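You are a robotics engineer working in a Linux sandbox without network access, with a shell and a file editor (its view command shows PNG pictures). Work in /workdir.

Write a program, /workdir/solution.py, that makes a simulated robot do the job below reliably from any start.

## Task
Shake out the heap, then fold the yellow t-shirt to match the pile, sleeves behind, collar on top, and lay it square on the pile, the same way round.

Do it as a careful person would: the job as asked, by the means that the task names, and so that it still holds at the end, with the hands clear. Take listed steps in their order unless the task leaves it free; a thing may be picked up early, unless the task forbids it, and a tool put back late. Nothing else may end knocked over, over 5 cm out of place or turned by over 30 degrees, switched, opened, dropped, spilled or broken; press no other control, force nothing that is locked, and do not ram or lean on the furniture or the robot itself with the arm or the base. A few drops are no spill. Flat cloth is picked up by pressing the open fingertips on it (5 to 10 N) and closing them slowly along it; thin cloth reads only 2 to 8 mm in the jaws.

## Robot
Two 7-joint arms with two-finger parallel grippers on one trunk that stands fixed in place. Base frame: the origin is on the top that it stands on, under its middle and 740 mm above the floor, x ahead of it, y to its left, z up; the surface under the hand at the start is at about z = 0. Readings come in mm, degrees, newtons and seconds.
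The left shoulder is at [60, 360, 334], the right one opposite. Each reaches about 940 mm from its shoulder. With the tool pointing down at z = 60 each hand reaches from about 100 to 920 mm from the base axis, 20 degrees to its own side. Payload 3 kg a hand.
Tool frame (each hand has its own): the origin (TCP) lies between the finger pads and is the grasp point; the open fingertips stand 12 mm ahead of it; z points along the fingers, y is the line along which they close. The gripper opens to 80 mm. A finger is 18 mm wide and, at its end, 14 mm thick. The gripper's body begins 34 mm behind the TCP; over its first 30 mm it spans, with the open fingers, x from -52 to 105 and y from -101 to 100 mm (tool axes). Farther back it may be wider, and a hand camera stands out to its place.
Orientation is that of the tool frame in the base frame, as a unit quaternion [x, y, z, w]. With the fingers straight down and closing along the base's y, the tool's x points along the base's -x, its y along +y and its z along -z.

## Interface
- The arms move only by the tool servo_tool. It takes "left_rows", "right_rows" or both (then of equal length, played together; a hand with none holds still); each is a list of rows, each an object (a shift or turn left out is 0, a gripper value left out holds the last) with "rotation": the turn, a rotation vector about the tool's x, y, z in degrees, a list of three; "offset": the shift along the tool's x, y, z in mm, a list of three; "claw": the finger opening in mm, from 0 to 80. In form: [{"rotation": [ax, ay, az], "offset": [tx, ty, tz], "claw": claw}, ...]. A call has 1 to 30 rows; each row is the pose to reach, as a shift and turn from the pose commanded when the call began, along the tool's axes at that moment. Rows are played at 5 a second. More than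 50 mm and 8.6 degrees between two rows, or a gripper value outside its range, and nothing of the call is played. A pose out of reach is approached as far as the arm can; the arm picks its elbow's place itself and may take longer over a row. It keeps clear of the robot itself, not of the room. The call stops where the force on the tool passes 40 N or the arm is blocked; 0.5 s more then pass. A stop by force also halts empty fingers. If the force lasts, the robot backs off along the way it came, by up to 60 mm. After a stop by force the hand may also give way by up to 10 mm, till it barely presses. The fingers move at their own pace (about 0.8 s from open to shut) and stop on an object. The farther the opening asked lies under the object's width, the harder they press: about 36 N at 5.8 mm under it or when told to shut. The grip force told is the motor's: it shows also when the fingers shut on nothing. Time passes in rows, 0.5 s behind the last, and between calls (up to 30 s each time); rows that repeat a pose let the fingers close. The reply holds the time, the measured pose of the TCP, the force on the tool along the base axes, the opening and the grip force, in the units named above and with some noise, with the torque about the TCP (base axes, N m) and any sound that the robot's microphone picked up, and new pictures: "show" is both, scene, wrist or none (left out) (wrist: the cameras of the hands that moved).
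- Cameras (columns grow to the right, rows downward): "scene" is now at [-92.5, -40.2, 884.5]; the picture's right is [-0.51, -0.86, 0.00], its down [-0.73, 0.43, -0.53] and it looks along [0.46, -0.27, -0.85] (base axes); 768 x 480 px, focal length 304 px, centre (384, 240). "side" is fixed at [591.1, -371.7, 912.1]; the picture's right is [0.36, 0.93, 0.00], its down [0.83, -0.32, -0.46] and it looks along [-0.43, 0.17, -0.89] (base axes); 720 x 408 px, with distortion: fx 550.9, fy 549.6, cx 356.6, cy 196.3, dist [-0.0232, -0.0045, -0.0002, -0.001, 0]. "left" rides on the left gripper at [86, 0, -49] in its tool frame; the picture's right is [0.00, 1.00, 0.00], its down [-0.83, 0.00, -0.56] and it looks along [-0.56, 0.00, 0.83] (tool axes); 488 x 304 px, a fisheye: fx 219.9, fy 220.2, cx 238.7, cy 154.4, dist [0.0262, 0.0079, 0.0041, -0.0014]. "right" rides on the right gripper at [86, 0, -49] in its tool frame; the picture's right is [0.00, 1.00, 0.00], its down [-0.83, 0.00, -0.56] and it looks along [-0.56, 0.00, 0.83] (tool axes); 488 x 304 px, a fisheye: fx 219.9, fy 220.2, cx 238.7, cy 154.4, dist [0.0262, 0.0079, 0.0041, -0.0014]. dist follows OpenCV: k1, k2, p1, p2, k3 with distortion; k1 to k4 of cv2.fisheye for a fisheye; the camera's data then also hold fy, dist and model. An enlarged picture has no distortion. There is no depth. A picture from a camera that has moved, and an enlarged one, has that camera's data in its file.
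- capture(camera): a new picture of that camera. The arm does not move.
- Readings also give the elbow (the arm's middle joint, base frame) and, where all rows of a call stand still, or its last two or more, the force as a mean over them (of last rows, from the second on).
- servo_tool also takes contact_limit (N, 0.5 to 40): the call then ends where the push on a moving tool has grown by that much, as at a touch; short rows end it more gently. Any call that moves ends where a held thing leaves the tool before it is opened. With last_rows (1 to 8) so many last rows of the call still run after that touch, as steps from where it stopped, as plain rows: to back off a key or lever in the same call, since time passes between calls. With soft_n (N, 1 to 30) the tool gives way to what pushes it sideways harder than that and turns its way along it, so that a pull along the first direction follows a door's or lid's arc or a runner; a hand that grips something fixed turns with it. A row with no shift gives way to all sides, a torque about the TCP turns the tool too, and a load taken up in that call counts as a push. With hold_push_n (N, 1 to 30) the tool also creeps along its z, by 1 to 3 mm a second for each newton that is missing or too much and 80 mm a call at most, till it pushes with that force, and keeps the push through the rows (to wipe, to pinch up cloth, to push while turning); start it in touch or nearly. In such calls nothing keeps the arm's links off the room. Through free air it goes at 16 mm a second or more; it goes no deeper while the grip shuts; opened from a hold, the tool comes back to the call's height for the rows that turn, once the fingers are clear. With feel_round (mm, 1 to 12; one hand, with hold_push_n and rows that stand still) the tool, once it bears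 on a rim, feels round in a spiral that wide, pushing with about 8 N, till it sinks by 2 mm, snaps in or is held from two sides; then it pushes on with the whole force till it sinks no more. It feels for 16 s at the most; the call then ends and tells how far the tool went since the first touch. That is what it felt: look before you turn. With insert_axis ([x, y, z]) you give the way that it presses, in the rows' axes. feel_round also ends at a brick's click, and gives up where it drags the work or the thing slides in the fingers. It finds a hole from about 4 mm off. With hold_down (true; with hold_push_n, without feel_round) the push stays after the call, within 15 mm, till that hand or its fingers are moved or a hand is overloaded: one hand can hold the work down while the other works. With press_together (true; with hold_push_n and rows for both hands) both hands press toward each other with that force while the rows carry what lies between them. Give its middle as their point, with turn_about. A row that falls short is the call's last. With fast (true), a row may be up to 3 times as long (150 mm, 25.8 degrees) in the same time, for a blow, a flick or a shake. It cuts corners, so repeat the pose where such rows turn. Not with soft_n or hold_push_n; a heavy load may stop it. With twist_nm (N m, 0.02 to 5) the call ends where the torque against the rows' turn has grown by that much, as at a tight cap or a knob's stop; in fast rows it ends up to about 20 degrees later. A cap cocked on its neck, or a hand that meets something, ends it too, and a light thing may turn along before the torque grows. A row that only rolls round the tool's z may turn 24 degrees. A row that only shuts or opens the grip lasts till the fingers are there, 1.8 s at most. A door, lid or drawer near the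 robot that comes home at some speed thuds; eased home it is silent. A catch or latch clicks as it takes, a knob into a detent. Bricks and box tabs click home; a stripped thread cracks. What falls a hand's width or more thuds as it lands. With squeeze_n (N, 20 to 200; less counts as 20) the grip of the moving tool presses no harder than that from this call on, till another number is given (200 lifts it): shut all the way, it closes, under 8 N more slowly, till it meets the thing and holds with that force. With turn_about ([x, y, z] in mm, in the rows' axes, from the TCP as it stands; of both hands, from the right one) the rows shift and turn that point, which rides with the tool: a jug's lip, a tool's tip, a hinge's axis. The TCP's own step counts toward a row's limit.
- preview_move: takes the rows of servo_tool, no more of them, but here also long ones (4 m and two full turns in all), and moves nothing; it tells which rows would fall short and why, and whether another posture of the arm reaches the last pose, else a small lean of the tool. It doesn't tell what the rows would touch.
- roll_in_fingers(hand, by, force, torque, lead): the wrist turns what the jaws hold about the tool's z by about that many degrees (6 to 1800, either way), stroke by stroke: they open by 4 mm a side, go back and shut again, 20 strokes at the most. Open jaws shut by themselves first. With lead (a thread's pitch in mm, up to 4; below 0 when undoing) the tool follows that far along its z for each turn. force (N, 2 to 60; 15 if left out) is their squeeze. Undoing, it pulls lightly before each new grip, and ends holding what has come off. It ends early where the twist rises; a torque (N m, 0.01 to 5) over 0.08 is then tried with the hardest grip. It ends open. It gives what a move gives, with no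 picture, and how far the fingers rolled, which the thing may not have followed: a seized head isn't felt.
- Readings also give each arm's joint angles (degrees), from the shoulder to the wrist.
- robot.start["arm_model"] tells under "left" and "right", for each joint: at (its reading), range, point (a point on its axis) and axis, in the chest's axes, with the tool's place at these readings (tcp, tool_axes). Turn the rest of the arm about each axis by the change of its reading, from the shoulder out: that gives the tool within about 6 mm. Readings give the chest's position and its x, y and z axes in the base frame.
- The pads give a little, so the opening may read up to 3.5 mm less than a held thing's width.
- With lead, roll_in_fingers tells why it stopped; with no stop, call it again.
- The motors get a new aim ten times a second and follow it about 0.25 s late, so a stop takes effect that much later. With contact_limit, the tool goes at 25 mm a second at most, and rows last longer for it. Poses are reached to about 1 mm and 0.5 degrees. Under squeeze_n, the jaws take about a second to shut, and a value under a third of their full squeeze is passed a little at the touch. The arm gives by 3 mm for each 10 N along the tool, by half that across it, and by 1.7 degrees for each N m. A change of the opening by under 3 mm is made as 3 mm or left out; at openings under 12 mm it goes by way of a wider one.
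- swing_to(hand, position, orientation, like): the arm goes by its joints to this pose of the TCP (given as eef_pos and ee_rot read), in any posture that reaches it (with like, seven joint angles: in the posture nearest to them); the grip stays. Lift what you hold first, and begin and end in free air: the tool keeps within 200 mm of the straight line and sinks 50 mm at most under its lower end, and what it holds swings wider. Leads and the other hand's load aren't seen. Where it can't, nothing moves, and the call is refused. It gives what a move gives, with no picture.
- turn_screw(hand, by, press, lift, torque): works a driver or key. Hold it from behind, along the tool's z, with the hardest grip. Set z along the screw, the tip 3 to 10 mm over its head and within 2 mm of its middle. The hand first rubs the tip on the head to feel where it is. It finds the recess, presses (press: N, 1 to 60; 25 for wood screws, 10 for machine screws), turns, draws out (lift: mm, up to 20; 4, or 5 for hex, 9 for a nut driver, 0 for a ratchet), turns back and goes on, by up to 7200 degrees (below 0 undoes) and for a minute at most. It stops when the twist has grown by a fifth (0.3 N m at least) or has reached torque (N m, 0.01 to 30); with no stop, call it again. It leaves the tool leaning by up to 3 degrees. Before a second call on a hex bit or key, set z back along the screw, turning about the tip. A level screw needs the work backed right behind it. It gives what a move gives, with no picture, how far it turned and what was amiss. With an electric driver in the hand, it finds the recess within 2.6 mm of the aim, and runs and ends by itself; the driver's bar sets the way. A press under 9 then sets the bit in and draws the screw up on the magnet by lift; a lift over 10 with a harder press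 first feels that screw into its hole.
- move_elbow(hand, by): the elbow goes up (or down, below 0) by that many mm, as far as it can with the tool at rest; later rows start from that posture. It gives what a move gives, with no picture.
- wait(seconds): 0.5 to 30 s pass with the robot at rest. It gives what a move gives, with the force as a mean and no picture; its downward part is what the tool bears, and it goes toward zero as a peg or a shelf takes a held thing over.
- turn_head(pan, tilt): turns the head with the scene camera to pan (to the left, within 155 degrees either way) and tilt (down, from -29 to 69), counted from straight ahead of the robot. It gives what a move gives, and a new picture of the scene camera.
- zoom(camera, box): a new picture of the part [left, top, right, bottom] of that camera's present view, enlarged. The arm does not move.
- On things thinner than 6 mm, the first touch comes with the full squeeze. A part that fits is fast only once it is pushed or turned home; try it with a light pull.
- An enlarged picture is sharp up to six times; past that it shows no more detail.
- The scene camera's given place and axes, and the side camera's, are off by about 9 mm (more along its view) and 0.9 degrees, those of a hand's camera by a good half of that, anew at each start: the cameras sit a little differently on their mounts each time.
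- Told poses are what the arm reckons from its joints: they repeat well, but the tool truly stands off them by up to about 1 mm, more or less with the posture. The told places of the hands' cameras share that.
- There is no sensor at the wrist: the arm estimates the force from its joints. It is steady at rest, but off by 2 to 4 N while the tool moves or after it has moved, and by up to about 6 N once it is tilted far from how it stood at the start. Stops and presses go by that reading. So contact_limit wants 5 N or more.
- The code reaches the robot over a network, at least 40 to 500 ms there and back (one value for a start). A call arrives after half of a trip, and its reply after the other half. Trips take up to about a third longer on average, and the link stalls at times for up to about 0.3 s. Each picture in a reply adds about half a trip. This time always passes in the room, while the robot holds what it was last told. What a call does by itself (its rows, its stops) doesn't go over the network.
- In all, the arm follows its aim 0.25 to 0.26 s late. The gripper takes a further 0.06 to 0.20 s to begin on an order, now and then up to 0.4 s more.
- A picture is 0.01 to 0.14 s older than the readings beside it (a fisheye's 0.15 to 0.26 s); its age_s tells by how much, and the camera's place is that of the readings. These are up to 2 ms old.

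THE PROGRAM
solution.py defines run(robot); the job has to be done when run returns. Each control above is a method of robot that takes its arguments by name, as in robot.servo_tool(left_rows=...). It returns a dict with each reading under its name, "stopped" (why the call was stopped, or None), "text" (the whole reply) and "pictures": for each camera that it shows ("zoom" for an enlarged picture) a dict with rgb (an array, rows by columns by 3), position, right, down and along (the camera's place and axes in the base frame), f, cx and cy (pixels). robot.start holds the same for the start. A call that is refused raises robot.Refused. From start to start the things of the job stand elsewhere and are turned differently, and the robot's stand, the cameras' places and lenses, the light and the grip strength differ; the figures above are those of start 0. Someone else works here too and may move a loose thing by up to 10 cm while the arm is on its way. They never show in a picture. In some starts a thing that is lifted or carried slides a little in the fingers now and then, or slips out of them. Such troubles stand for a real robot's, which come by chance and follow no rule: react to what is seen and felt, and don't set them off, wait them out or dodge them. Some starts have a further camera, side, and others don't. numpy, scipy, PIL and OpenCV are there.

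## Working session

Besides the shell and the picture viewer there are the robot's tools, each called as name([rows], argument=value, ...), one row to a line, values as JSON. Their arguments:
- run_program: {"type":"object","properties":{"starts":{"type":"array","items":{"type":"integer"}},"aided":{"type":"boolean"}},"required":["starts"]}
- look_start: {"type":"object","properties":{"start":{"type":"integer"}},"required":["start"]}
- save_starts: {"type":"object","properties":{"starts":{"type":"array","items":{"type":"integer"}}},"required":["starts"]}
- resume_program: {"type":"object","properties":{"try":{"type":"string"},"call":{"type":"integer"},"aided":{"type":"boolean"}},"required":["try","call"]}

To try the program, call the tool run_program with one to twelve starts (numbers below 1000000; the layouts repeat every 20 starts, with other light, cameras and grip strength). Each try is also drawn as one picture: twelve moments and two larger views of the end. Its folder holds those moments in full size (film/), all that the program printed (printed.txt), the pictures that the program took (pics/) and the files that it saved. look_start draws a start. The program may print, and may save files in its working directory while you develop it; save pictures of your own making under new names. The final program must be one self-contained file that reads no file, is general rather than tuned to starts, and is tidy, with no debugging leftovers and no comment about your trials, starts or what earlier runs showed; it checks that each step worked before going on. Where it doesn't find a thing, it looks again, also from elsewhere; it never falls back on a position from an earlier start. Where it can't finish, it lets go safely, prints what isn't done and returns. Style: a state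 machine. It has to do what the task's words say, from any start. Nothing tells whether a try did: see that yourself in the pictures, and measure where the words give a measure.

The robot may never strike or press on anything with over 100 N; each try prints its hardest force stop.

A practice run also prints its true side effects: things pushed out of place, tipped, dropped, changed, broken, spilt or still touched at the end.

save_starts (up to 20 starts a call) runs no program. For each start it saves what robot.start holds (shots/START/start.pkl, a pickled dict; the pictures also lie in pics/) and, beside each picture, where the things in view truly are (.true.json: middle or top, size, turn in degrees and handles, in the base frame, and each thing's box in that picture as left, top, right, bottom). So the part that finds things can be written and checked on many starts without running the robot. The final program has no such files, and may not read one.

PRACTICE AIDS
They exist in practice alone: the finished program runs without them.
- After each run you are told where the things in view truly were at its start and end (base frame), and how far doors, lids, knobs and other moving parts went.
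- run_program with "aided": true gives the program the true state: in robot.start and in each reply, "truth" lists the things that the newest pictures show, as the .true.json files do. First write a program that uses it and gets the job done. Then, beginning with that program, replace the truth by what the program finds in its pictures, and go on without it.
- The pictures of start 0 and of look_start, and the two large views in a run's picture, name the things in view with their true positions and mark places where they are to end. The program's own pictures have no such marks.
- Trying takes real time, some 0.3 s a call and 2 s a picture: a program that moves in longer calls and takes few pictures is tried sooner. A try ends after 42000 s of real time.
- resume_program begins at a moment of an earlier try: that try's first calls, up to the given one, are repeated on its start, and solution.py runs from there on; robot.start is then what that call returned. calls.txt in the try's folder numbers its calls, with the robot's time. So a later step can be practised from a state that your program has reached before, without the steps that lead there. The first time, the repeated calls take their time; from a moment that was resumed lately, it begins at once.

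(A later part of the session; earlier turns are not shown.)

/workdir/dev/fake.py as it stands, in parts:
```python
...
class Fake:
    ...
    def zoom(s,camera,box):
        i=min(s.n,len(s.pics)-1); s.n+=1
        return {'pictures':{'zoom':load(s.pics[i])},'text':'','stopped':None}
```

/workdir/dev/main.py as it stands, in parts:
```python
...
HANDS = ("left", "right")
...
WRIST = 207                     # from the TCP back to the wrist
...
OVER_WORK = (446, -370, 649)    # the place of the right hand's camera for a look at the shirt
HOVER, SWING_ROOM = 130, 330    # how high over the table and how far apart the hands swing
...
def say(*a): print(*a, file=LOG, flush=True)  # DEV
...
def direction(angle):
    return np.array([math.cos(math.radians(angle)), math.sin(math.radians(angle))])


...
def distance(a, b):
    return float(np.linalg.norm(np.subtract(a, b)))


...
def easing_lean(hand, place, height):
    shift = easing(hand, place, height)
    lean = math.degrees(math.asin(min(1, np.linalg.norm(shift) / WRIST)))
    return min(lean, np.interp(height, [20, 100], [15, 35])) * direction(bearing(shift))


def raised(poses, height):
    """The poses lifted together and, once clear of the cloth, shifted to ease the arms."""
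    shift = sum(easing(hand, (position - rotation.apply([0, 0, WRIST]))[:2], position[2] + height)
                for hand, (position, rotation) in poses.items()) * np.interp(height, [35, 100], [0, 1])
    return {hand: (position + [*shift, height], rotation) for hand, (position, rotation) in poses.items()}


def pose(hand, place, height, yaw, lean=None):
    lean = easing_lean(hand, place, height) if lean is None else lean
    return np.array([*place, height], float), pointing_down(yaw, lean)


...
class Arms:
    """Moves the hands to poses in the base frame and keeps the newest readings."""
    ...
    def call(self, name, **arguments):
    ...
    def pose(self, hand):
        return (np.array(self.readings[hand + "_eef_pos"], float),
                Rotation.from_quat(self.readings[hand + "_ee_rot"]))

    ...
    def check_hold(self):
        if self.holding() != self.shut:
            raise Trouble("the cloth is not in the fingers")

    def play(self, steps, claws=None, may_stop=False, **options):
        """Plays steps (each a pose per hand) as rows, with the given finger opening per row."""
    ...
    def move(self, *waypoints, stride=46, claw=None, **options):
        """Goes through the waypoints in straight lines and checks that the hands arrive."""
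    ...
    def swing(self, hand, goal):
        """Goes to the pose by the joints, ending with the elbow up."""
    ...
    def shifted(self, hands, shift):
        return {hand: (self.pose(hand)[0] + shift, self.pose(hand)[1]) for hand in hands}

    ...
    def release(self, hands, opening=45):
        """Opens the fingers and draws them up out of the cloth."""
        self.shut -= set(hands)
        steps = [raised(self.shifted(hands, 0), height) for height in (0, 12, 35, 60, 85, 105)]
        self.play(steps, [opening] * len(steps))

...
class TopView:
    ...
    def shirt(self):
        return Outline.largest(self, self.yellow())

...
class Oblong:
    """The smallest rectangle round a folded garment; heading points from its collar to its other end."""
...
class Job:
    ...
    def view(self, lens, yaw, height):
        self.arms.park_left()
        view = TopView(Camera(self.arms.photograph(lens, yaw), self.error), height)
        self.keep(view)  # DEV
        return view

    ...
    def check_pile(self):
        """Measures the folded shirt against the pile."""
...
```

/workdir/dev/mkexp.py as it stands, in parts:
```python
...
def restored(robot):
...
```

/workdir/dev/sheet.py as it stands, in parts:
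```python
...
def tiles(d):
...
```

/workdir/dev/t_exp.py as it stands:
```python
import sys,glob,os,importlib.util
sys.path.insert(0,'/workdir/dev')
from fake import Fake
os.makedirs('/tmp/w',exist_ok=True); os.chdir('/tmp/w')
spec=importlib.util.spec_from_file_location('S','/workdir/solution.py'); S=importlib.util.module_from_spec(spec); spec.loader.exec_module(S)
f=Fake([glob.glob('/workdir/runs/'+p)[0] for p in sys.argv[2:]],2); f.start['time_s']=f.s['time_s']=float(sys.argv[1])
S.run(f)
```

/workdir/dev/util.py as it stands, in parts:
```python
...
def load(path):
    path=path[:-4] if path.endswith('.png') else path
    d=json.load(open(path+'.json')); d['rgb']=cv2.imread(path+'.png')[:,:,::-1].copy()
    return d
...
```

resume_program(try="011_start4", call=75, aided=true)

```text
start 4: the program ran to its end; ended at 238 s after 29 calls; force stops 0; side effects: none; picture: runs/012_start4/film.png
truly, at the start (base frame, mm): yellow t-shirt middle [373.0, -325.0, 35.0], its own corners (two of the hem, then the upper outer ends) [[417.0, -332.0, 1.0], [367.0, -352.0, 2.0], [257.0, -334.0, 1.0], [413.0, -267.0, 1.0]], the middle of its top edge [343.0, -324.0, 56.0], 18% lying open; folded teal t-shirt middle [409.0, 111.0, 39.0], turned 99.0 degrees; folded red t-shirt middle [397.0, 100.0, 18.0], turned 96.0 degrees; clothes board middle [404.0, 106.0, 4.0], turned 97.0 degrees
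truly, at the end (base frame, mm): yellow t-shirt middle [434.0, 113.0, 68.0], its own corners (two of the hem, then the upper outer ends) [[345.0, 75.0, 57.0], [340.0, 174.0, 60.0], [380.0, 53.0, 89.0], [394.0, 120.0, 59.0]], the middle of its top edge [327.0, 111.0, 51.0], 23% lying open; folded teal t-shirt middle [409.0, 111.0, 39.0], turned 99.0 degrees; folded red t-shirt middle [397.0, 100.0, 18.0], turned 96.0 degrees; clothes board middle [404.0, 106.0, 4.0], turned 97.0 degrees
```

resume_program(try="011_start14", call=77, aided=true)

```text
start 14: the program ran to its end; ended at 249 s after 29 calls; force stops 0; side effects: none; picture: runs/013_start14/film.png
truly, at the start (base frame, mm): yellow t-shirt middle [373.0, -325.0, 35.0], its own corners (two of the hem, then the upper outer ends) [[417.0, -332.0, 1.0], [367.0, -352.0, 2.0], [257.0, -334.0, 1.0], [413.0, -267.0, 1.0]], the middle of its top edge [343.0, -324.0, 56.0], 18% lying open; folded teal t-shirt middle [432.0, 44.0, 39.0], turned 103.0 degrees; folded red t-shirt middle [421.0, 32.0, 18.0], turned 100.0 degrees; clothes board middle [427.0, 39.0, 4.0], turned 102.0 degrees
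truly, at the end (base frame, mm): yellow t-shirt middle [427.0, 25.0, 71.0], its own corners (two of the hem, then the upper outer ends) [[352.0, -41.0, 51.0], [368.0, 12.0, 59.0], [402.0, -25.0, 84.0], [352.0, -67.0, 36.0]], the middle of its top edge [336.0, 19.0, 56.0], 22% lying open; folded teal t-shirt middle [432.0, 44.0, 39.0], turned 103.0 degrees; folded red t-shirt middle [421.0, 32.0, 18.0], turned 100.0 degrees; clothes board middle [427.0, 39.0, 4.0], turned 102.0 degrees
```

```bash
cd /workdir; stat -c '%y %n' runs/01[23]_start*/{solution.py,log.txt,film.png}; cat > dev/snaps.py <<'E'
import cv2,glob,sys,numpy as np
rows=[]
S=int(sys.argv[1])
for d in sys.argv[2:]:
    fs=sorted(glob.glob(f'runs/{d}/snap_*.jpg'))+sorted(glob.glob(f'runs/{d}/pics/*zoom.png'))[-2:]
    ims=[]
    for f in fs:
        i=cv2.imread(f); i=cv2.resize(i,(S,S),interpolation=cv2.INTER_AREA); cv2.putText(i,f.split('/')[-1][:-4],(3,14),0,0.5,(255,255,255),1); ims.append(i)
    n=1600//S
    while len(ims)%n: ims.append(np.zeros_like(ims[0]))
    rows+=[np.hstack(ims[i:i+n]) for i in range(0,len(ims),n)]
cv2.imwrite('/tmp/a.png',np.vstack(rows))
E
python3 dev/snaps.py 320 012_start4 013_start14; for d in 012_start4 013_start14; do grep -B1 "^   z\|^final\|^strip" runs/$d/log.txt | cut -c1-420 | sed 's/ q\[[^]]*\] el\[[^]]*\]//g'; done
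```

```text
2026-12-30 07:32:24.919134497 +0000 runs/012_start4/solution.py
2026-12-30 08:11:57.582946107 +0000 runs/013_start14/solution.py
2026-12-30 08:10:47.081898398 +0000 runs/012_start4/log.txt
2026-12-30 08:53:12.975036580 +0000 runs/013_start14/log.txt
1970-01-01 00:00:00.000000000 +0000 runs/012_start4/film.png
1970-01-01 00:00:00.000000000 +0000 runs/013_start14/film.png
look 1 [([[488, -566, 2], [538, -533, 7], [395, -234, 6], [510, -248, 1]], [446, -158, 2], 0.48, 30.0)]
strip 437.3305170561145 175.56610910015598 -80.77997398376465 [ 470.21108422 -357.62789855]
--
  servo_tool r44 s201 l[300,-90,240] w30.2 f[1,0,-1] r[469,-357,24] w40.0 f[1,-2,-2] 
   z 23.8 F [0.6, -2.3, -1.8] T [0.27, 0.05, 0.17] time_s: 200.7 | left_eef_pos: [300.1, -90.2, 239.7] | left_ee_rot: [0.481, 0.867, -0.062, 0.113] | left_ft_force: [1.2, 0.0, -1.1] | left_torque: [0.0, 0.07, -0 ... 7.6, -9.3] | right_elbow: [249.0, -360.0, 601.1] | right joints allow a turn about the tool's z of: [180.0, -250.0] | chest position: [0.2, -0.0, 334.0] | chest axes: [[1.0, 0.0, 0.0], [0.0, 1.0, 0.0], [0
  servo_tool r71 s202 l[300,-90,240] w30.2 f[1,0,-1] r[470,-357,16] w40.0 f[0,0,6] 
   z 16.2 F [0.4, 0.2, 5.5] T [0.16, 0.12, 0.2] time_s: 201.9 | left_eef_pos: [300.0, -90.1, 239.7] | left_ee_rot: [0.481, 0.867, -0.062, 0.113] | left_ft_force: [1.1, 0.0, -1.1] | left_mean force: [1.14, -0. ... ight_elbow: [255.9, -360.1, 595.0] | right joints allow a turn about the tool's z of: [180.0, -250.0] | chest position: [0.2, -0.0, 334.0] | chest axes: [[1.0, 0.0, 0.0001], [0.0, 1.0, -0.0001], [-0.0001, 0.
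  servo_tool r131 s204 l[300,-90,240] w30.2 f[1,0,-1] r[471,-357,16] w4.0 f[2,0,9] 
   z 15.6 F [1.7, 0.2, 8.8] T [0.01, 0.28, 0.15] time_s: 204.2 | left_eef_pos: [300.0, -90.1, 239.7] | left_ee_rot: [0.481, 0.867, -0.062, 0.113] | left_ft_force: [1.2, 0.0, -1.2] | left_torque: [-0.01, 0.06,  ... ight_elbow: [257.1, -361.2, 594.9] | right joints allow a turn about the tool's z of: [180.0, -250.0] | chest position: [0.2, -0.0, 334.0] | chest axes: [[1.0, 0.0, 0.0002], [0.0, 1.0, -0.0001], [-0.0002, 0
--
look 2 [([[345, 75, 57], [340, 174, 60], [380, 53, 89], [394, 120, 59]], [327, 111, 51], 0.23, 98.0)]
final 229 x 171 fill 0.86 turn -3.6 off [16.6  7.3]
look 1 [([[494, -518, 2], [511, -546, 2], [421, -228, 13], [503, -223, 1]], [431, -140, 9], 0.44, 38.0)]
strip 440.6922903244308 171.6905622002863 -81.4554967880249 [ 463.70835745 -344.27825606]
--
  servo_tool r31 s205 l[300,-90,240] w30.2 f[2,1,-1] r[463,-344,24] w36.2 f[1,2,1] 
   z 23.9 F [0.7, 1.8, 0.6] T [-0.22, 0.07, -0.01] time_s: 205.1 | left_eef_pos: [300.0, -90.1, 239.9] | left_ee_rot: [0.479, 0.868, -0.064, 0.112] | left_ft_force: [1.5, 1.2, -1.0] | left_torque: [-0.1, 0.11, - ... 7.1, -6.5] | right_elbow: [247.0, -354.1, 602.0] | right joints allow a turn about the tool's z of: [170.0, -250.0] | chest position: [-0.0, 0.1, 333.9] | chest axes: [[1.0, 0.0, 0.0], [0.0, 1.0, 0.0], [0
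  servo_tool r51 s206 l[300,-90,240] w30.2 f[2,1,-1] r[463,-344,20] w36.4 f[0,2,6] 
   z 20.0 F [0.3, 1.7, 6.2] T [0.13, 0.1, 0.17] time_s: 206.4 | left_eef_pos: [299.9, -90.1, 239.9] | left_ee_rot: [0.479, 0.868, -0.064, 0.112] | left_ft_force: [1.5, 1.2, -1.0] | left_mean force: [1.45, 1.2 ... ight_elbow: [251.0, -356.0, 599.0] | right joints allow a turn about the tool's z of: [170.0, -250.0] | chest position: [-0.0, 0.1, 333.9] | chest axes: [[1.0, 0.0, 0.0001], [0.0, 1.0, -0.0001], [-0.0001, 0.
  servo_tool r188 s213 l[300,-90,240] w30.2 f[2,1,-1] r[464,-343,19] w4.5 f[4,2,9] 
   z 19.3 F [3.7, 2.5, 8.9] T [-0.14, 0.24, -0.02] time_s: 213.3 | left_eef_pos: [299.9, -90.1, 239.9] | left_ee_rot: [0.479, 0.868, -0.064, 0.112] | left_ft_force: [1.5, 1.2, -1.0] | left_mean force: [1.46, 1.1 ... ight_elbow: [250.9, -353.0, 598.9] | right joints allow a turn about the tool's z of: [170.0, -250.0] | chest position: [-0.0, 0.1, 333.9] | chest axes: [[1.0, 0.0, 0.0001], [0.0, 1.0, -0.0001], [-0.0001,
--
look 2 [([[352, -41, 51], [368, 12, 59], [402, -25, 84], [352, -67, 36]], [336, 19, 56], 0.22, 108.0)]
final 211 x 194 fill 0.68 turn 88.7 off [-13.  -16.4]
```

View /tmp/a.png

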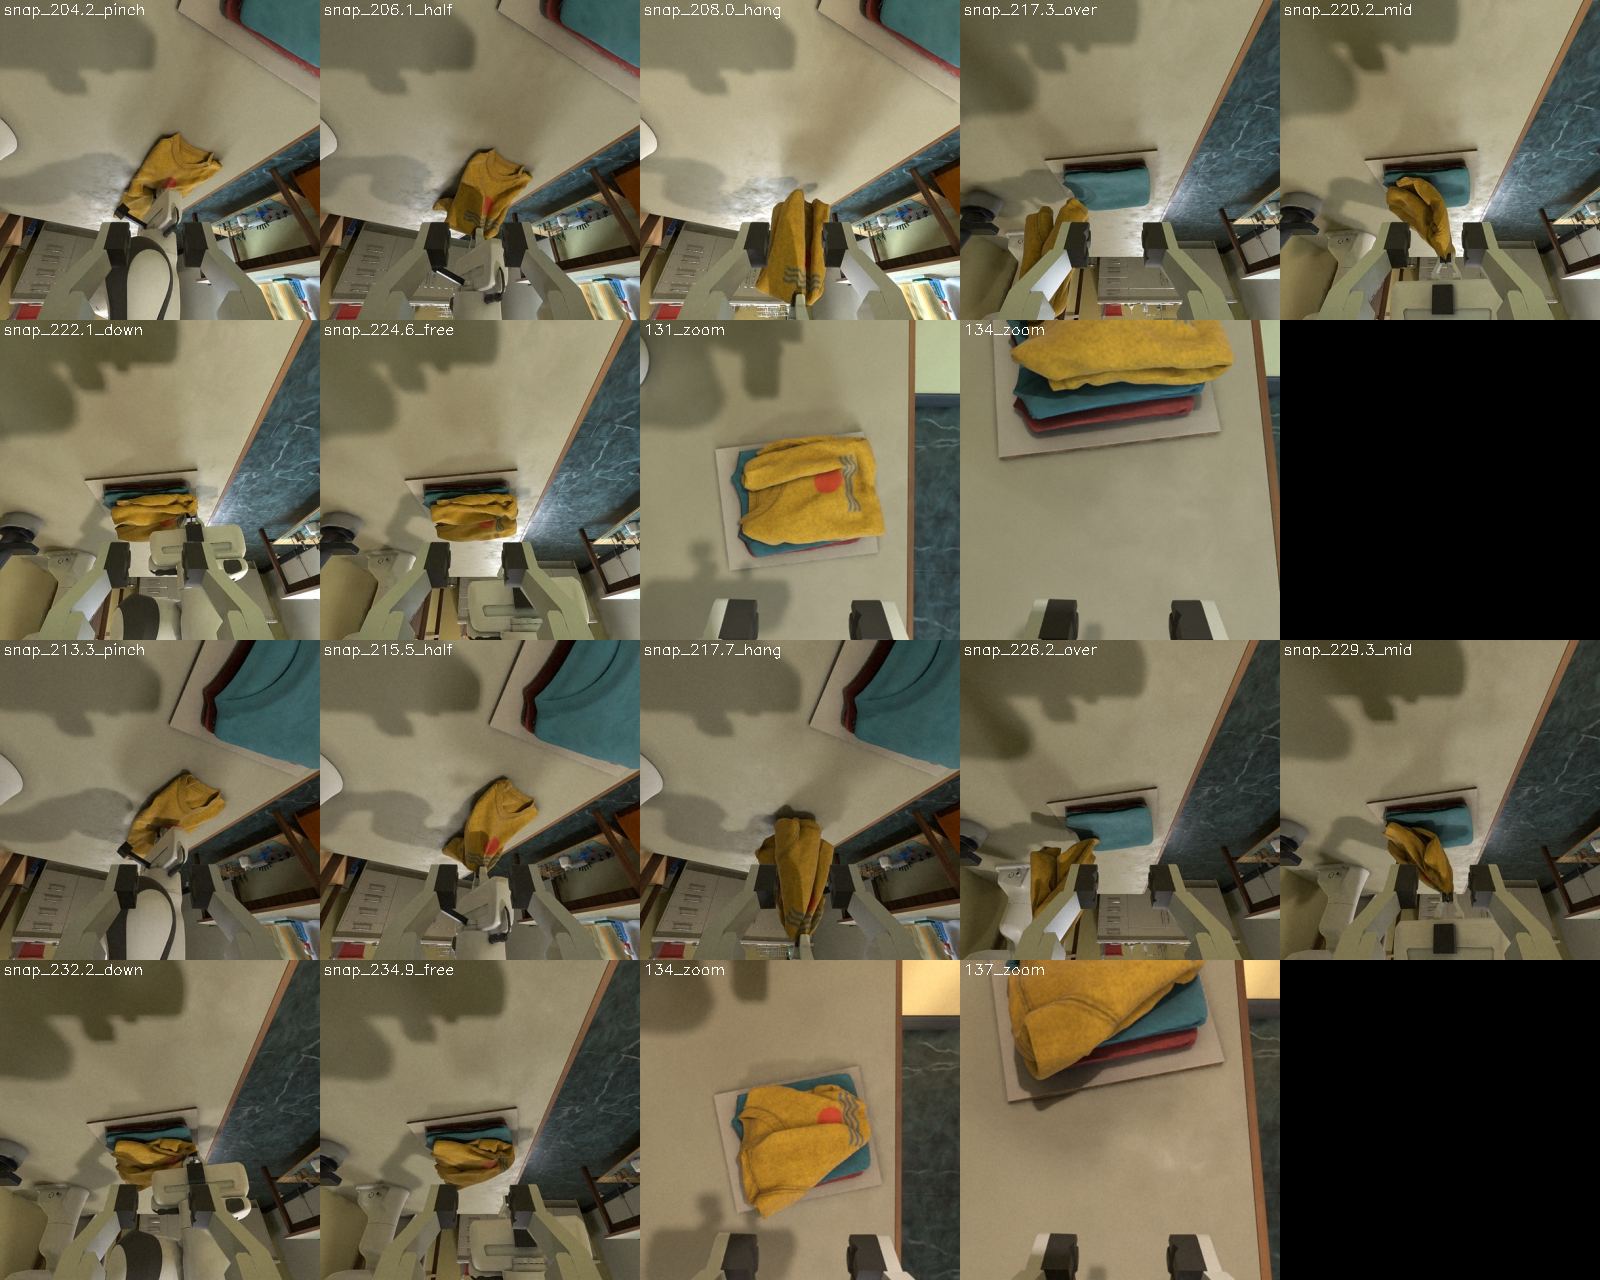

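```bash
cd /workdir
python3 - <<'E'
import json,glob,numpy as np,math
for s in range(20):
    fs=glob.glob(f'shots/{s}/**/*scene*.true.json',recursive=True)
    t=json.load(open(fs[0])); t=t if isinstance(t,list) else t.get('things',t)
    o=[]
    for k in t:
        if 'board' in k['name'] or 'teal' in k['name']:
            c=np.array(k['centre'][:2]); a=math.radians(k['yaw']); R=np.array([[math.cos(a),-math.sin(a)],[math.sin(a),math.cos(a)]])
            cs=[c+R@np.array([i*k['size'][0],j*k['size'][1]])/2 for i in(-1,1) for j in(-1,1)]
            cs=sorted(cs,key=lambda p:p[1])[:2]
            o.append(f"{k['name'][:11]} {k['centre'][:2]} yaw {k['yaw']} {[p.round().tolist() for p in cs]}")
        if 'yellow' in k['name']: o.append(str(k['centre']))
    print(s,*o)
E
cat dev/dry.py
```

```text
0 [351.0, -322.0, 32.0] folded teal [420.0, 117.0] yaw 103.0 [[330.0, -1.0], [553.0, 51.0]] clothes boa [416.0, 112.0] yaw 102.0 [[307.0, -24.0], [571.0, 32.0]]
1 [373.0, -325.0, 35.0] folded teal [393.0, 162.0] yaw 91.0 [[280.0, 66.0], [509.0, 70.0]] clothes boa [388.0, 158.0] yaw 90.0 [[523.0, 48.0], [253.0, 48.0]]
2 [351.0, -322.0, 32.0] folded teal [369.0, 38.0] yaw 76.0 [[457.0, -81.0], [235.0, -26.0]] clothes boa [363.0, 35.0] yaw 75.0 [[465.0, -106.0], [204.0, -36.0]]
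3 [369.0, -328.0, 32.0] folded teal [422.0, 75.0] yaw 68.0 [[493.0, -56.0], [280.0, 30.0]] clothes boa [415.0, 73.0] yaw 66.0 [[494.0, -82.0], [247.0, 27.0]]
4 [373.0, -325.0, 35.0] folded teal [409.0, 111.0] yaw 99.0 [[311.0, -0.0], [537.0, 36.0]] clothes boa [404.0, 106.0] yaw 97.0 [[283.0, -20.0], [551.0, 13.0]]
5 [351.0, -322.0, 32.0] folded teal [373.0, 139.0] yaw 112.0 [[302.0, 8.0], [515.0, 94.0]] clothes boa [370.0, 133.0] yaw 111.0 [[283.0, -18.0], [535.0, 79.0]]
6 [347.0, -325.0, 35.0] folded teal [417.0, 143.0] yaw 109.0 [[340.0, 16.0], [556.0, 91.0]] clothes boa [414.0, 137.0] yaw 108.0 [[320.0, -9.0], [576.0, 74.0]]
7 [347.0, -325.0, 35.0] folded teal [383.0, 138.0] yaw 114.0 [[317.0, 5.0], [526.0, 98.0]] clothes boa [381.0, 132.0] yaw 112.0 [[297.0, -21.0], [547.0, 81.0]]
8 [369.0, -328.0, 32.0] folded teal [444.0, 94.0] yaw 87.0 [[553.0, -6.0], [325.0, 6.0]] clothes boa [438.0, 89.0] yaw 86.0 [[565.0, -30.0], [296.0, -11.0]]
9 [347.0, -325.0, 35.0] folded teal [370.0, 58.0] yaw 60.0 [[422.0, -81.0], [224.0, 33.0]] clothes boa [363.0, 57.0] yaw 59.0 [[422.0, -107.0], [191.0, 32.0]]
10 [369.0, -328.0, 32.0] folded teal [433.0, 101.0] yaw 78.0 [[525.0, -15.0], [301.0, 32.0]] clothes boa [427.0, 98.0] yaw 76.0 [[531.0, -41.0], [269.0, 24.0]]
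11 [369.0, -328.0, 32.0] folded teal [423.0, 61.0] yaw 93.0 [[314.0, -39.0], [542.0, -27.0]] clothes boa [418.0, 56.0] yaw 91.0 [[285.0, -56.0], [555.0, -52.0]]
12 [373.0, -325.0, 35.0] folded teal [444.0, 58.0] yaw 79.0 [[538.0, -57.0], [314.0, -13.0]] clothes boa [438.0, 55.0] yaw 77.0 [[545.0, -83.0], [282.0, -22.0]]
13 [347.0, -325.0, 35.0] folded teal [423.0, 80.0] yaw 79.0 [[517.0, -35.0], [293.0, 9.0]] clothes boa [417.0, 76.0] yaw 78.0 [[526.0, -60.0], [262.0, -4.0]]
14 [373.0, -325.0, 35.0] folded teal [432.0, 44.0] yaw 103.0 [[342.0, -74.0], [565.0, -22.0]] clothes boa [427.0, 39.0] yaw 102.0 [[318.0, -97.0], [582.0, -41.0]]
15 [351.0, -322.0, 32.0] folded teal [436.0, 98.0] yaw 96.0 [[332.0, -8.0], [560.0, 16.0]] clothes boa [432.0, 93.0] yaw 95.0 [[307.0, -28.0], [576.0, -5.0]]
16 [373.0, -325.0, 35.0] folded teal [366.0, 169.0] yaw 110.0 [[291.0, 41.0], [506.0, 119.0]] clothes boa [363.0, 163.0] yaw 108.0 [[269.0, 17.0], [525.0, 100.0]]
17 [351.0, -322.0, 32.0] folded teal [405.0, 60.0] yaw 88.0 [[516.0, -38.0], [287.0, -30.0]] clothes boa [399.0, 55.0] yaw 86.0 [[526.0, -64.0], [257.0, -45.0]]
18 [373.0, -325.0, 35.0] folded teal [416.0, 126.0] yaw 106.0 [[332.0, 4.0], [552.0, 67.0]] clothes boa [412.0, 120.0] yaw 105.0 [[310.0, -21.0], [571.0, 49.0]]
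19 [373.0, -325.0, 35.0] folded teal [420.0, 82.0] yaw 83.0 [[522.0, -26.0], [295.0, 2.0]] clothes boa [414.0, 78.0] yaw 82.0 [[532.0, -50.0], [265.0, -12.0]]

# ---- dry run: previews the true rows, plays them kept above the heap
_play = Arms.play
def play(self, steps, claws=None, may_stop=False, **options):
    if "hold_push_n" in options: return
    rows = {}
    for hand in steps[0]:
        origin, frame = self.pose(hand)
        rows[hand + "_rows"] = [{"offset": frame.inv().apply(s[hand][0] - origin).tolist(), "rotation": (frame.inv() * s[hand][1]).as_rotvec(degrees=True).tolist()} for s in steps[:30]]
    text = self.robot.preview_move(**rows)["text"]
    if "every row is in reach" not in text: say("   PREVIEW", text[:400])
    low = any(s[h][0][2] < 125 and s[h][0][1] < -100 for s in steps for h in s)
    if low:
        steps = [{h: (np.maximum(s[h][0], [-1e3, -1e3, 125]), s[h][1]) for h in s} for s in steps]
    if "contact_limit" in options: steps = steps[:2]
    try:
        _play(self, steps, claws, may_stop, **options)
    except Trouble as t:
        say("   STOP", t)
Arms.play = play
_move = Arms.move
def move(self, *w, **k):
    try: _move(self, *w, **k)
    except Trouble as t: pass
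Arms.move = move
Arms.check_hold = lambda self: None
Arms.snap = lambda self, tag: None
Arms.shake = lambda self: None
def run(robot):
    global LOG; LOG = open("log.txt", "w")
    job = Job(robot); job.survey(); A = np.array
    def go(name, *g):
        say(name.upper(), g); job.grips = [A(x, float) for x in g]
        try:
            job.arms.park_left(); job.arms.swing("right", (A([417., -370, 560]), pointing_down(0, (34, 0)))); getattr(job, name)()
        except Trouble as t: say("TROUBLE", t)
    b = job.border
    go("lay_on_pile", (508, b - 125), (370, b - 144))
    try: job.check_pile()
    except Trouble as t: say('TROUBLE',t)
```

```bash
cd /workdir; cat > dev/e13.py <<'E'
def watch(arms, tag):
    p = arms.call("capture", camera="right")["pictures"]["right"]
    cv2.imwrite(f"snap_{arms.readings['time_s']:05.1f}_{tag}.jpg", p["rgb"][::-1, 391:87:-1, ::-1])


def close_pair(middle, height, span, heading):
    along = direction(heading)
    left, right = middle + along * span / 2, middle - along * span / 2
    apart = np.interp(heading, [15, 60], [9, 6]), np.interp(heading, [15, 60], [5, 6])
    common = easing_lean("left", left + along * WRIST * math.sin(math.radians(apart[0])), height) * np.interp(height, [30, 120], [0, 1])
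    return {"left": pose("left", left, height, heading - 180, common + along * apart[0]),
            "right": pose("right", right, height, heading, common - along * apart[1])}


def pinch(self, grips, opening=38, push=9):
    hover = raised(grips, HOVER)
    room = max(0, SWING_ROOM - distance(grips["left"][0], grips["right"][0])) if "left" in grips else 0
    self.swing("right", (hover["right"][0] + [0.2 * room, -room, 0], hover["right"][1]))
    if "left" in grips:
        self.swing("left", hover["left"])
    self.move(hover, *(raised(grips, height) for height in (60, 35, 22)), claw=opening)
    self.shut = set(grips)
    self.play([self.shifted(grips, 0)] * 4, [opening] * 3 + [0], hold_push_n=push)
    self.check_hold()
Arms.pinch = pinch


def run(robot):
    job = restored(robot)
    arms, pile = job.arms, job.pile
    strip = Oblong(job.view(OVER_WORK, 0, 5).shirt())
    place = strip.place(100 - strip.length / 2, strip.flanks(130).mean())
    yaw = strip.heading + 90
    arms.pinch({"right": pose("right", place, 0, yaw)}, 32)
    arms.move({"right": pose("right", place, 26, yaw)}, {"right": pose("right", place + 50 * direction(112), 28, yaw + 3)},
              {"right": pose("right", place + 110 * direction(122), 24, yaw + 14)}, stride=25)
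    arms.release(["right"], 34)
    strip = Oblong(job.view(OVER_WORK, 0, 5).shirt())
    flanks = strip.flanks(222)
    middle, span, begin = strip.place(222 - strip.length / 2, flanks.mean()), np.ptp(flanks) - 34, strip.heading + 90
    say("strip", strip.length, strip.width, strip.heading, middle, span)
    grips = close_pair(middle, 20, span, begin)
    arms.pinch({hand: (position * [1, 1, 0], rotation) for hand, (position, rotation) in grips.items()})
    arms.move(*(close_pair(middle, height, span, begin) for height in (40, 80, 130, 190, 250)), stride=25)
    watch(arms, "hang")
    top, heading = job.pile_height + 11, pile.heading + 90
    a, b = -pile.length / 2 - 10, pile.length / 2 - 18
    over = pile.place(a)
    arms.move(*(close_pair(middle + (over - middle) * part, 250 + 55 * min(1, 2 * part), span, begin + (heading - begin) * min(1, 1.3 * part))
                for part in (0.2, 0.4, 0.6, 0.8, 1, 1, 1)), stride=30)
    watch(arms, "over")
    path = [(a, 262)] + [(a + (b - a) * math.sin(t), top + 24 + (262 - top - 24) * math.cos(t)) for t in np.linspace(0, math.pi / 2, 11)[1:]]
    goals = [close_pair(pile.place(along), height, span, heading) for along, height in path]
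    arms.move(*goals[:6], stride=35)
    watch(arms, "mid")
    arms.move(*goals[6:], stride=35)
    watch(arms, "down")
    arms.release(HANDS, 36)
    job.check_pile()
E
python3 dev/mkexp.py dev/e13.py 011_start4:75 011_start14:77 >/dev/null; f=$(ls runs/011_start4/pics/*zoom.png | sed -n 13p); python3 dev/t_exp.py 187.4 ${f#runs/} 2>&1 | grep -v LIMIT | head -20
```

```text
   IK? left [ 514. -318.   60.] [-0.15 -0.02 -0.99] [  54.   75.    0.   31.    8.   78. -119.]
   IK? left [ 534. -347.   35.] [-0.15 -0.02 -0.99] [  54.   75.    0.   31.    8.   78. -119.]
   IK? left [ 534. -347.   22.] [-0.15 -0.02 -0.99] [  54.   75.    0.   31.    8.   78. -119.]
   IK? right [ 379. -414.  130.] [ 0.09  0.01 -1.  ] [-15. -10.   0. 170.   7.  16. -31.]
   IK? right [ 372. -375.  130.] [ 0.09  0.01 -1.  ] [-15. -10.   0. 170.   7.  16. -31.]
   IK? right [ 364. -337.  130.] [ 0.09  0.01 -1.  ] [-15. -10.   0. 170.   7.  16. -31.]
   IK? right [ 356. -298.  130.] [ 0.09  0.01 -1.  ] [-15. -10.   0. 170.   7.  16. -31.]
   IK? right [ 368. -319.   95.] [ 0.09  0.01 -1.  ] [-15. -10.   0. 170.   7.  16. -31.]
   IK? right [ 380. -340.   60.] [ 0.09  0.01 -1.  ] [-15. -10.   0. 170.   7.  16. -31.]
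   IK? left [ 534. -347.   22.] [-0.15 -0.02 -0.99] [  54.   75.    0.   31.    8.   78. -119.]
   IK? left [ 534. -347.   22.] [-0.15 -0.02 -0.99] [  54.   75.    0.   31.    8.   78. -119.]
   IK? left [ 534. -347.   22.] [-0.15 -0.02 -0.99] [  54.   75.    0.   31.    8.   78. -119.]
   IK? left [ 534. -347.   22.] [-0.15 -0.02 -0.99] [  54.   75.    0.   31.    8.   78. -119.]
   IK? left [ 534. -347.   26.] [-0.14 -0.04 -0.99] [  54.   75.    0.   31.    8.   78. -119.]
   IK? left [ 534. -347.   40.] [-0.13 -0.06 -0.99] [  54.   75.    0.   31.    8.   78. -119.]
   IK? left [ 534. -347.   60.] [-0.07 -0.14 -0.99] [  54.   75.    0.   31.    8.   78. -119.]
   IK? left [ 534. -347.   80.] [-0.01 -0.22 -0.97] [  54.   75.    0.   31.    8.   78. -119.]
   IK? right [ 400. -368.   60.] [ 0.17 -0.1  -0.98] [  2.  14.   0. 167.   9.  -7. -16.]
   IK? right [ 400. -368.  190.] [ 0.34 -0.34 -0.88] [  27.    2.    0.  156.  115.  -30. -102.]
   IK? right [ 400. -368.  210.] [ 0.34 -0.35 -0.87] [  27.    2.    0.  156.  115.  -30. -102.]
```

resume_program(try="011_start4", call=75, aided=true)

```text
start 4: the program ran to its end; ended at 254 s after 31 calls; force stops 0; side effects: none; picture: runs/014_start4/film.png
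truly, at the start (base frame, mm): yellow t-shirt middle [373.0, -325.0, 35.0], its own corners (two of the hem, then the upper outer ends) [[417.0, -332.0, 1.0], [367.0, -352.0, 2.0], [257.0, -334.0, 1.0], [413.0, -267.0, 1.0]], the middle of its top edge [343.0, -324.0, 56.0], 18% lying open; folded teal t-shirt middle [409.0, 111.0, 39.0], turned 99.0 degrees; folded red t-shirt middle [397.0, 100.0, 18.0], turned 96.0 degrees; clothes board middle [404.0, 106.0, 4.0], turned 97.0 degrees
truly, at the end (base frame, mm): yellow t-shirt middle [435.0, 116.0, 63.0], its own corners (two of the hem, then the upper outer ends) [[365.0, 68.0, 61.0], [362.0, 221.0, 42.0], [372.0, 76.0, 67.0], [394.0, 130.0, 55.0]], the middle of its top edge [319.0, 89.0, 51.0], 29% lying open; folded teal t-shirt middle [408.0, 111.0, 39.0], turned 99.0 degrees; folded red t-shirt middle [397.0, 100.0, 18.0], turned 96.0 degrees; clothes board middle [404.0, 106.0, 4.0], turned 97.0 degrees
```

```bash
cd /workdir; python3 dev/snaps.py 400 014_start4; python3 - <<'E'
import cv2,numpy as np
a=cv2.imread('/tmp/a.png'); t=cv2.imread('runs/014_start4/top_02.png')[20:420,50:450]
a[400:800,800:1200]=t; cv2.imwrite('/tmp/a.png',a)
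E
cut -c1-260 runs/014_start4/log.txt | sed 's/ el\[[^]]*\]//g' | grep -v "wait\|swing"
```

```text
mount [-0.05, -0.26, -5.49, -0.53, 0.46, 1.48]
pile [410.1 112.7] 101.1 223 x 182 h 38.5 -70.0
look 1 [([[488, -566, 2], [538, -533, 7], [395, -234, 6], [510, -248, 1]], [446, -158, 2], 0.48, 30.0)]
  servo_tool r64 s198 l[450,380,300] w30.2 f[1,0,-2] q[-32,-29,28] r[452,-237,22] w29.9 f[1,-1,0] q[11,21,4] 
  servo_tool r142 s200 l[450,380,300] w30.2 f[1,0,-2] q[-32,-29,28] r[453,-237,19] w4.7 f[1,-4,7] q[11,22,4] 
  servo_tool r202 s202 l[450,380,300] w30.2 f[0,0,-2] q[-32,-29,28] r[392,-144,21] w4.7 f[2,-3,2] q[25,21,4] 
  servo_tool r248 s205 l[450,380,300] w30.2 f[1,0,-2] q[-32,-29,28] r[392,-144,125] w33.5 f[2,0,-2] q[17,-1,16] 
look 2 [([[482, -458, 2], [531, -415, 8], [333, -153, 6], [453, -140, 1]], [372, -69, 7], 0.48, 28.0)]
strip 426.0662328134439 174.9191572912225 -70.49969100952148 [ 430.3614041  -261.42621585] 136.99805745443265
  servo_tool r311 s219 l[496,-238,23] w38.5 f[0,1,0] q[44,61,12] r[365,-285,21] w37.4 f[0,-1,0] q[22,18,-16] 
  servo_tool r371 s222 l[495,-240,16] w5.8 f[0,-1,9] q[44,62,12] r[367,-284,17] w7.2 f[0,-1,9] q[23,20,-16] 
  servo_tool r453 s225 l[494,-239,244] w5.4 f[0,0,-1] q[42,44,15] r[366,-284,247] w6.8 f[0,0,-1] q[-17,-46,35] 
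  servo_tool r554 s230 l[279,156,306] w5.0 f[0,-2,0] q[34,-36,6] r[305,22,305] w5.4 f[1,1,-4] q[13,-19,36] 
  servo_tool r600 s232 l[427,186,206] w5.0 f[0,0,-1] q[28,-14,-4] r[453,51,206] w5.4 f[0,0,0] q[8,15,38] 
  servo_tool r646 s234 l[489,197,75] w5.0 f[0,-1,1] q[25,16,-3] r[516,64,74] w5.4 f[2,-1,1] q[14,38,28] 
  servo_tool r848 s241 l[488,198,178] w36.0 f[1,0,-2] q[27,-1,-7] r[516,63,180] w36.4 f[0,-2,0] q[9,26,35] 
look 3 [([[365, 68, 61], [362, 221, 42], [372, 76, 67], [394, 130, 55]], [319, 89, 51], 0.29, 90.0)]
final 233 x 216 fill 0.84 turn -2.7 off [11.   4.3]
```

View /tmp/a.png

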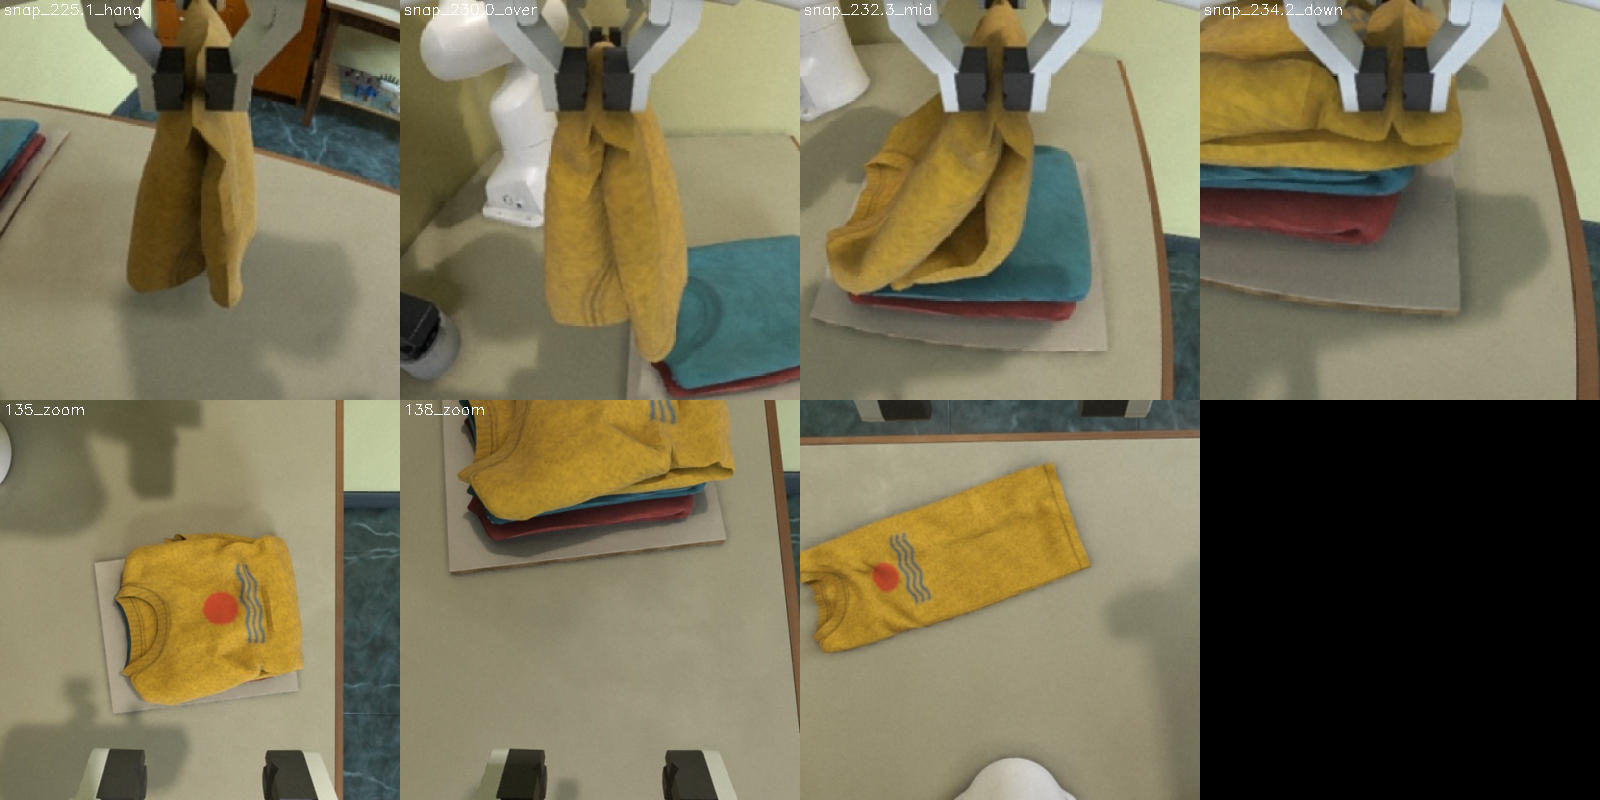

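```bash
cd /workdir; ls runs/014_start4/film; python3 - <<'E'
import cv2,numpy as np
f=cv2.imread('runs/014_start4/film.png'); print(f.shape)
z=cv2.imread('runs/014_start4/pics/135_zoom.png')[140:410,90:400]
z=cv2.resize(z,None,fx=2.4,fy=2.4,interpolation=cv2.INTER_CUBIC)
b=f[-int(f.shape[0]*0.42):]
b=cv2.resize(b,None,fx=1500/b.shape[1],fy=1500/b.shape[1])
z=np.pad(z,((0,0),(0,b.shape[1]-z.shape[1]),(0,0)))
cv2.imwrite('/tmp/a.png',np.vstack([z,b]))
E
```

```text
00_184s.png
01_196s.png
02_196s.png
03_208s.png
04_208s.png
05_219s.png
06_219s.png
07_232s.png
08_232s.png
09_249s.png
10_249s.png
11_254s.png
(1000, 1280, 3)
```

View /tmp/a.png

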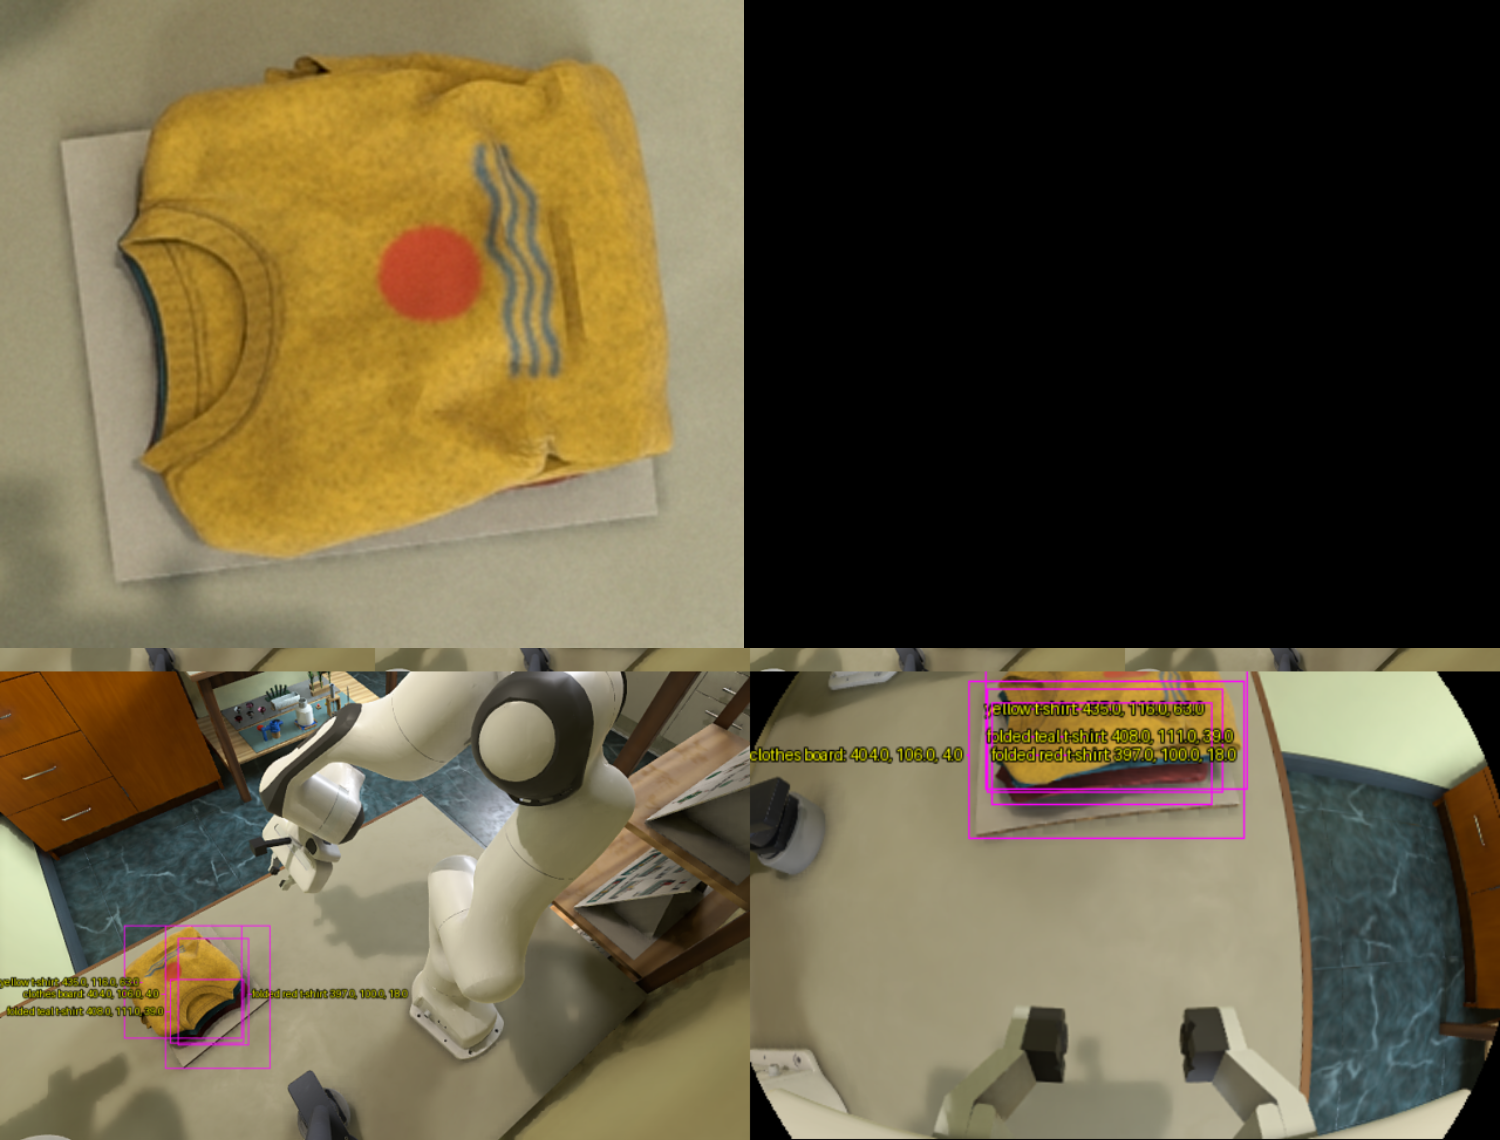

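```bash
cd /workdir
cat > dev/pairs.py <<'E'
"""before/after top views for moves with a given hold: pairs.py RUN HOLD starts..."""
import sys,re,cv2,json,numpy as np,os
run,hold=sys.argv[1:3]; tiles=[]; SC=float(os.environ.get('SC',0.5))
def tile(d,n,grips=None):
    im=cv2.imread(f'{d}/top_{n:02d}.png'); o=np.array(json.load(open(f'{d}/top_{n:02d}.json'))['origin'])
    for g,c in zip(grips or [],((255,0,0),(0,0,255))):
        p=(o-g)/1.5; cv2.circle(im,(int(p[1]),int(p[0])),6,c,-1)
    im=cv2.resize(im[30:400,40:500],None,fx=SC,fy=SC,interpolation=cv2.INTER_AREA); cv2.putText(im,f'{d.split("start")[1]}.{n}',(2,12),0,0.45,(255,255,255),1); return im
for s in sys.argv[3:]:
    d=f'runs/{run}_start{s}'; t=open(d+'/log.txt').read()
    parts=re.split(r'^look (\d+)',t,flags=re.M)
    for n,body in zip(parts[1::2],parts[2::2]):
        m=re.search(r'-> (.*?) (\[.*)',body)
        if m and m[1]==hold and 'TROUBLE' not in body and os.path.exists(f'{d}/top_{int(n)+1:02d}.png'):
            tiles.append(np.hstack([tile(d,int(n),eval(m[2])),tile(d,int(n)+1),np.zeros((round(370*SC),6,3),np.uint8)]))
n=1640//tiles[0].shape[1]
while len(tiles)%n: tiles.append(np.zeros_like(tiles[0]))
cv2.imwrite('/tmp/a.png',np.vstack([np.hstack(tiles[i:i+n]) for i in range(0,len(tiles),n)]))
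E
SC=0.58 python3 dev/pairs.py 011 side 0 1 2 3 4 5 6 7 8 14 16
```

```text
(no output)
```

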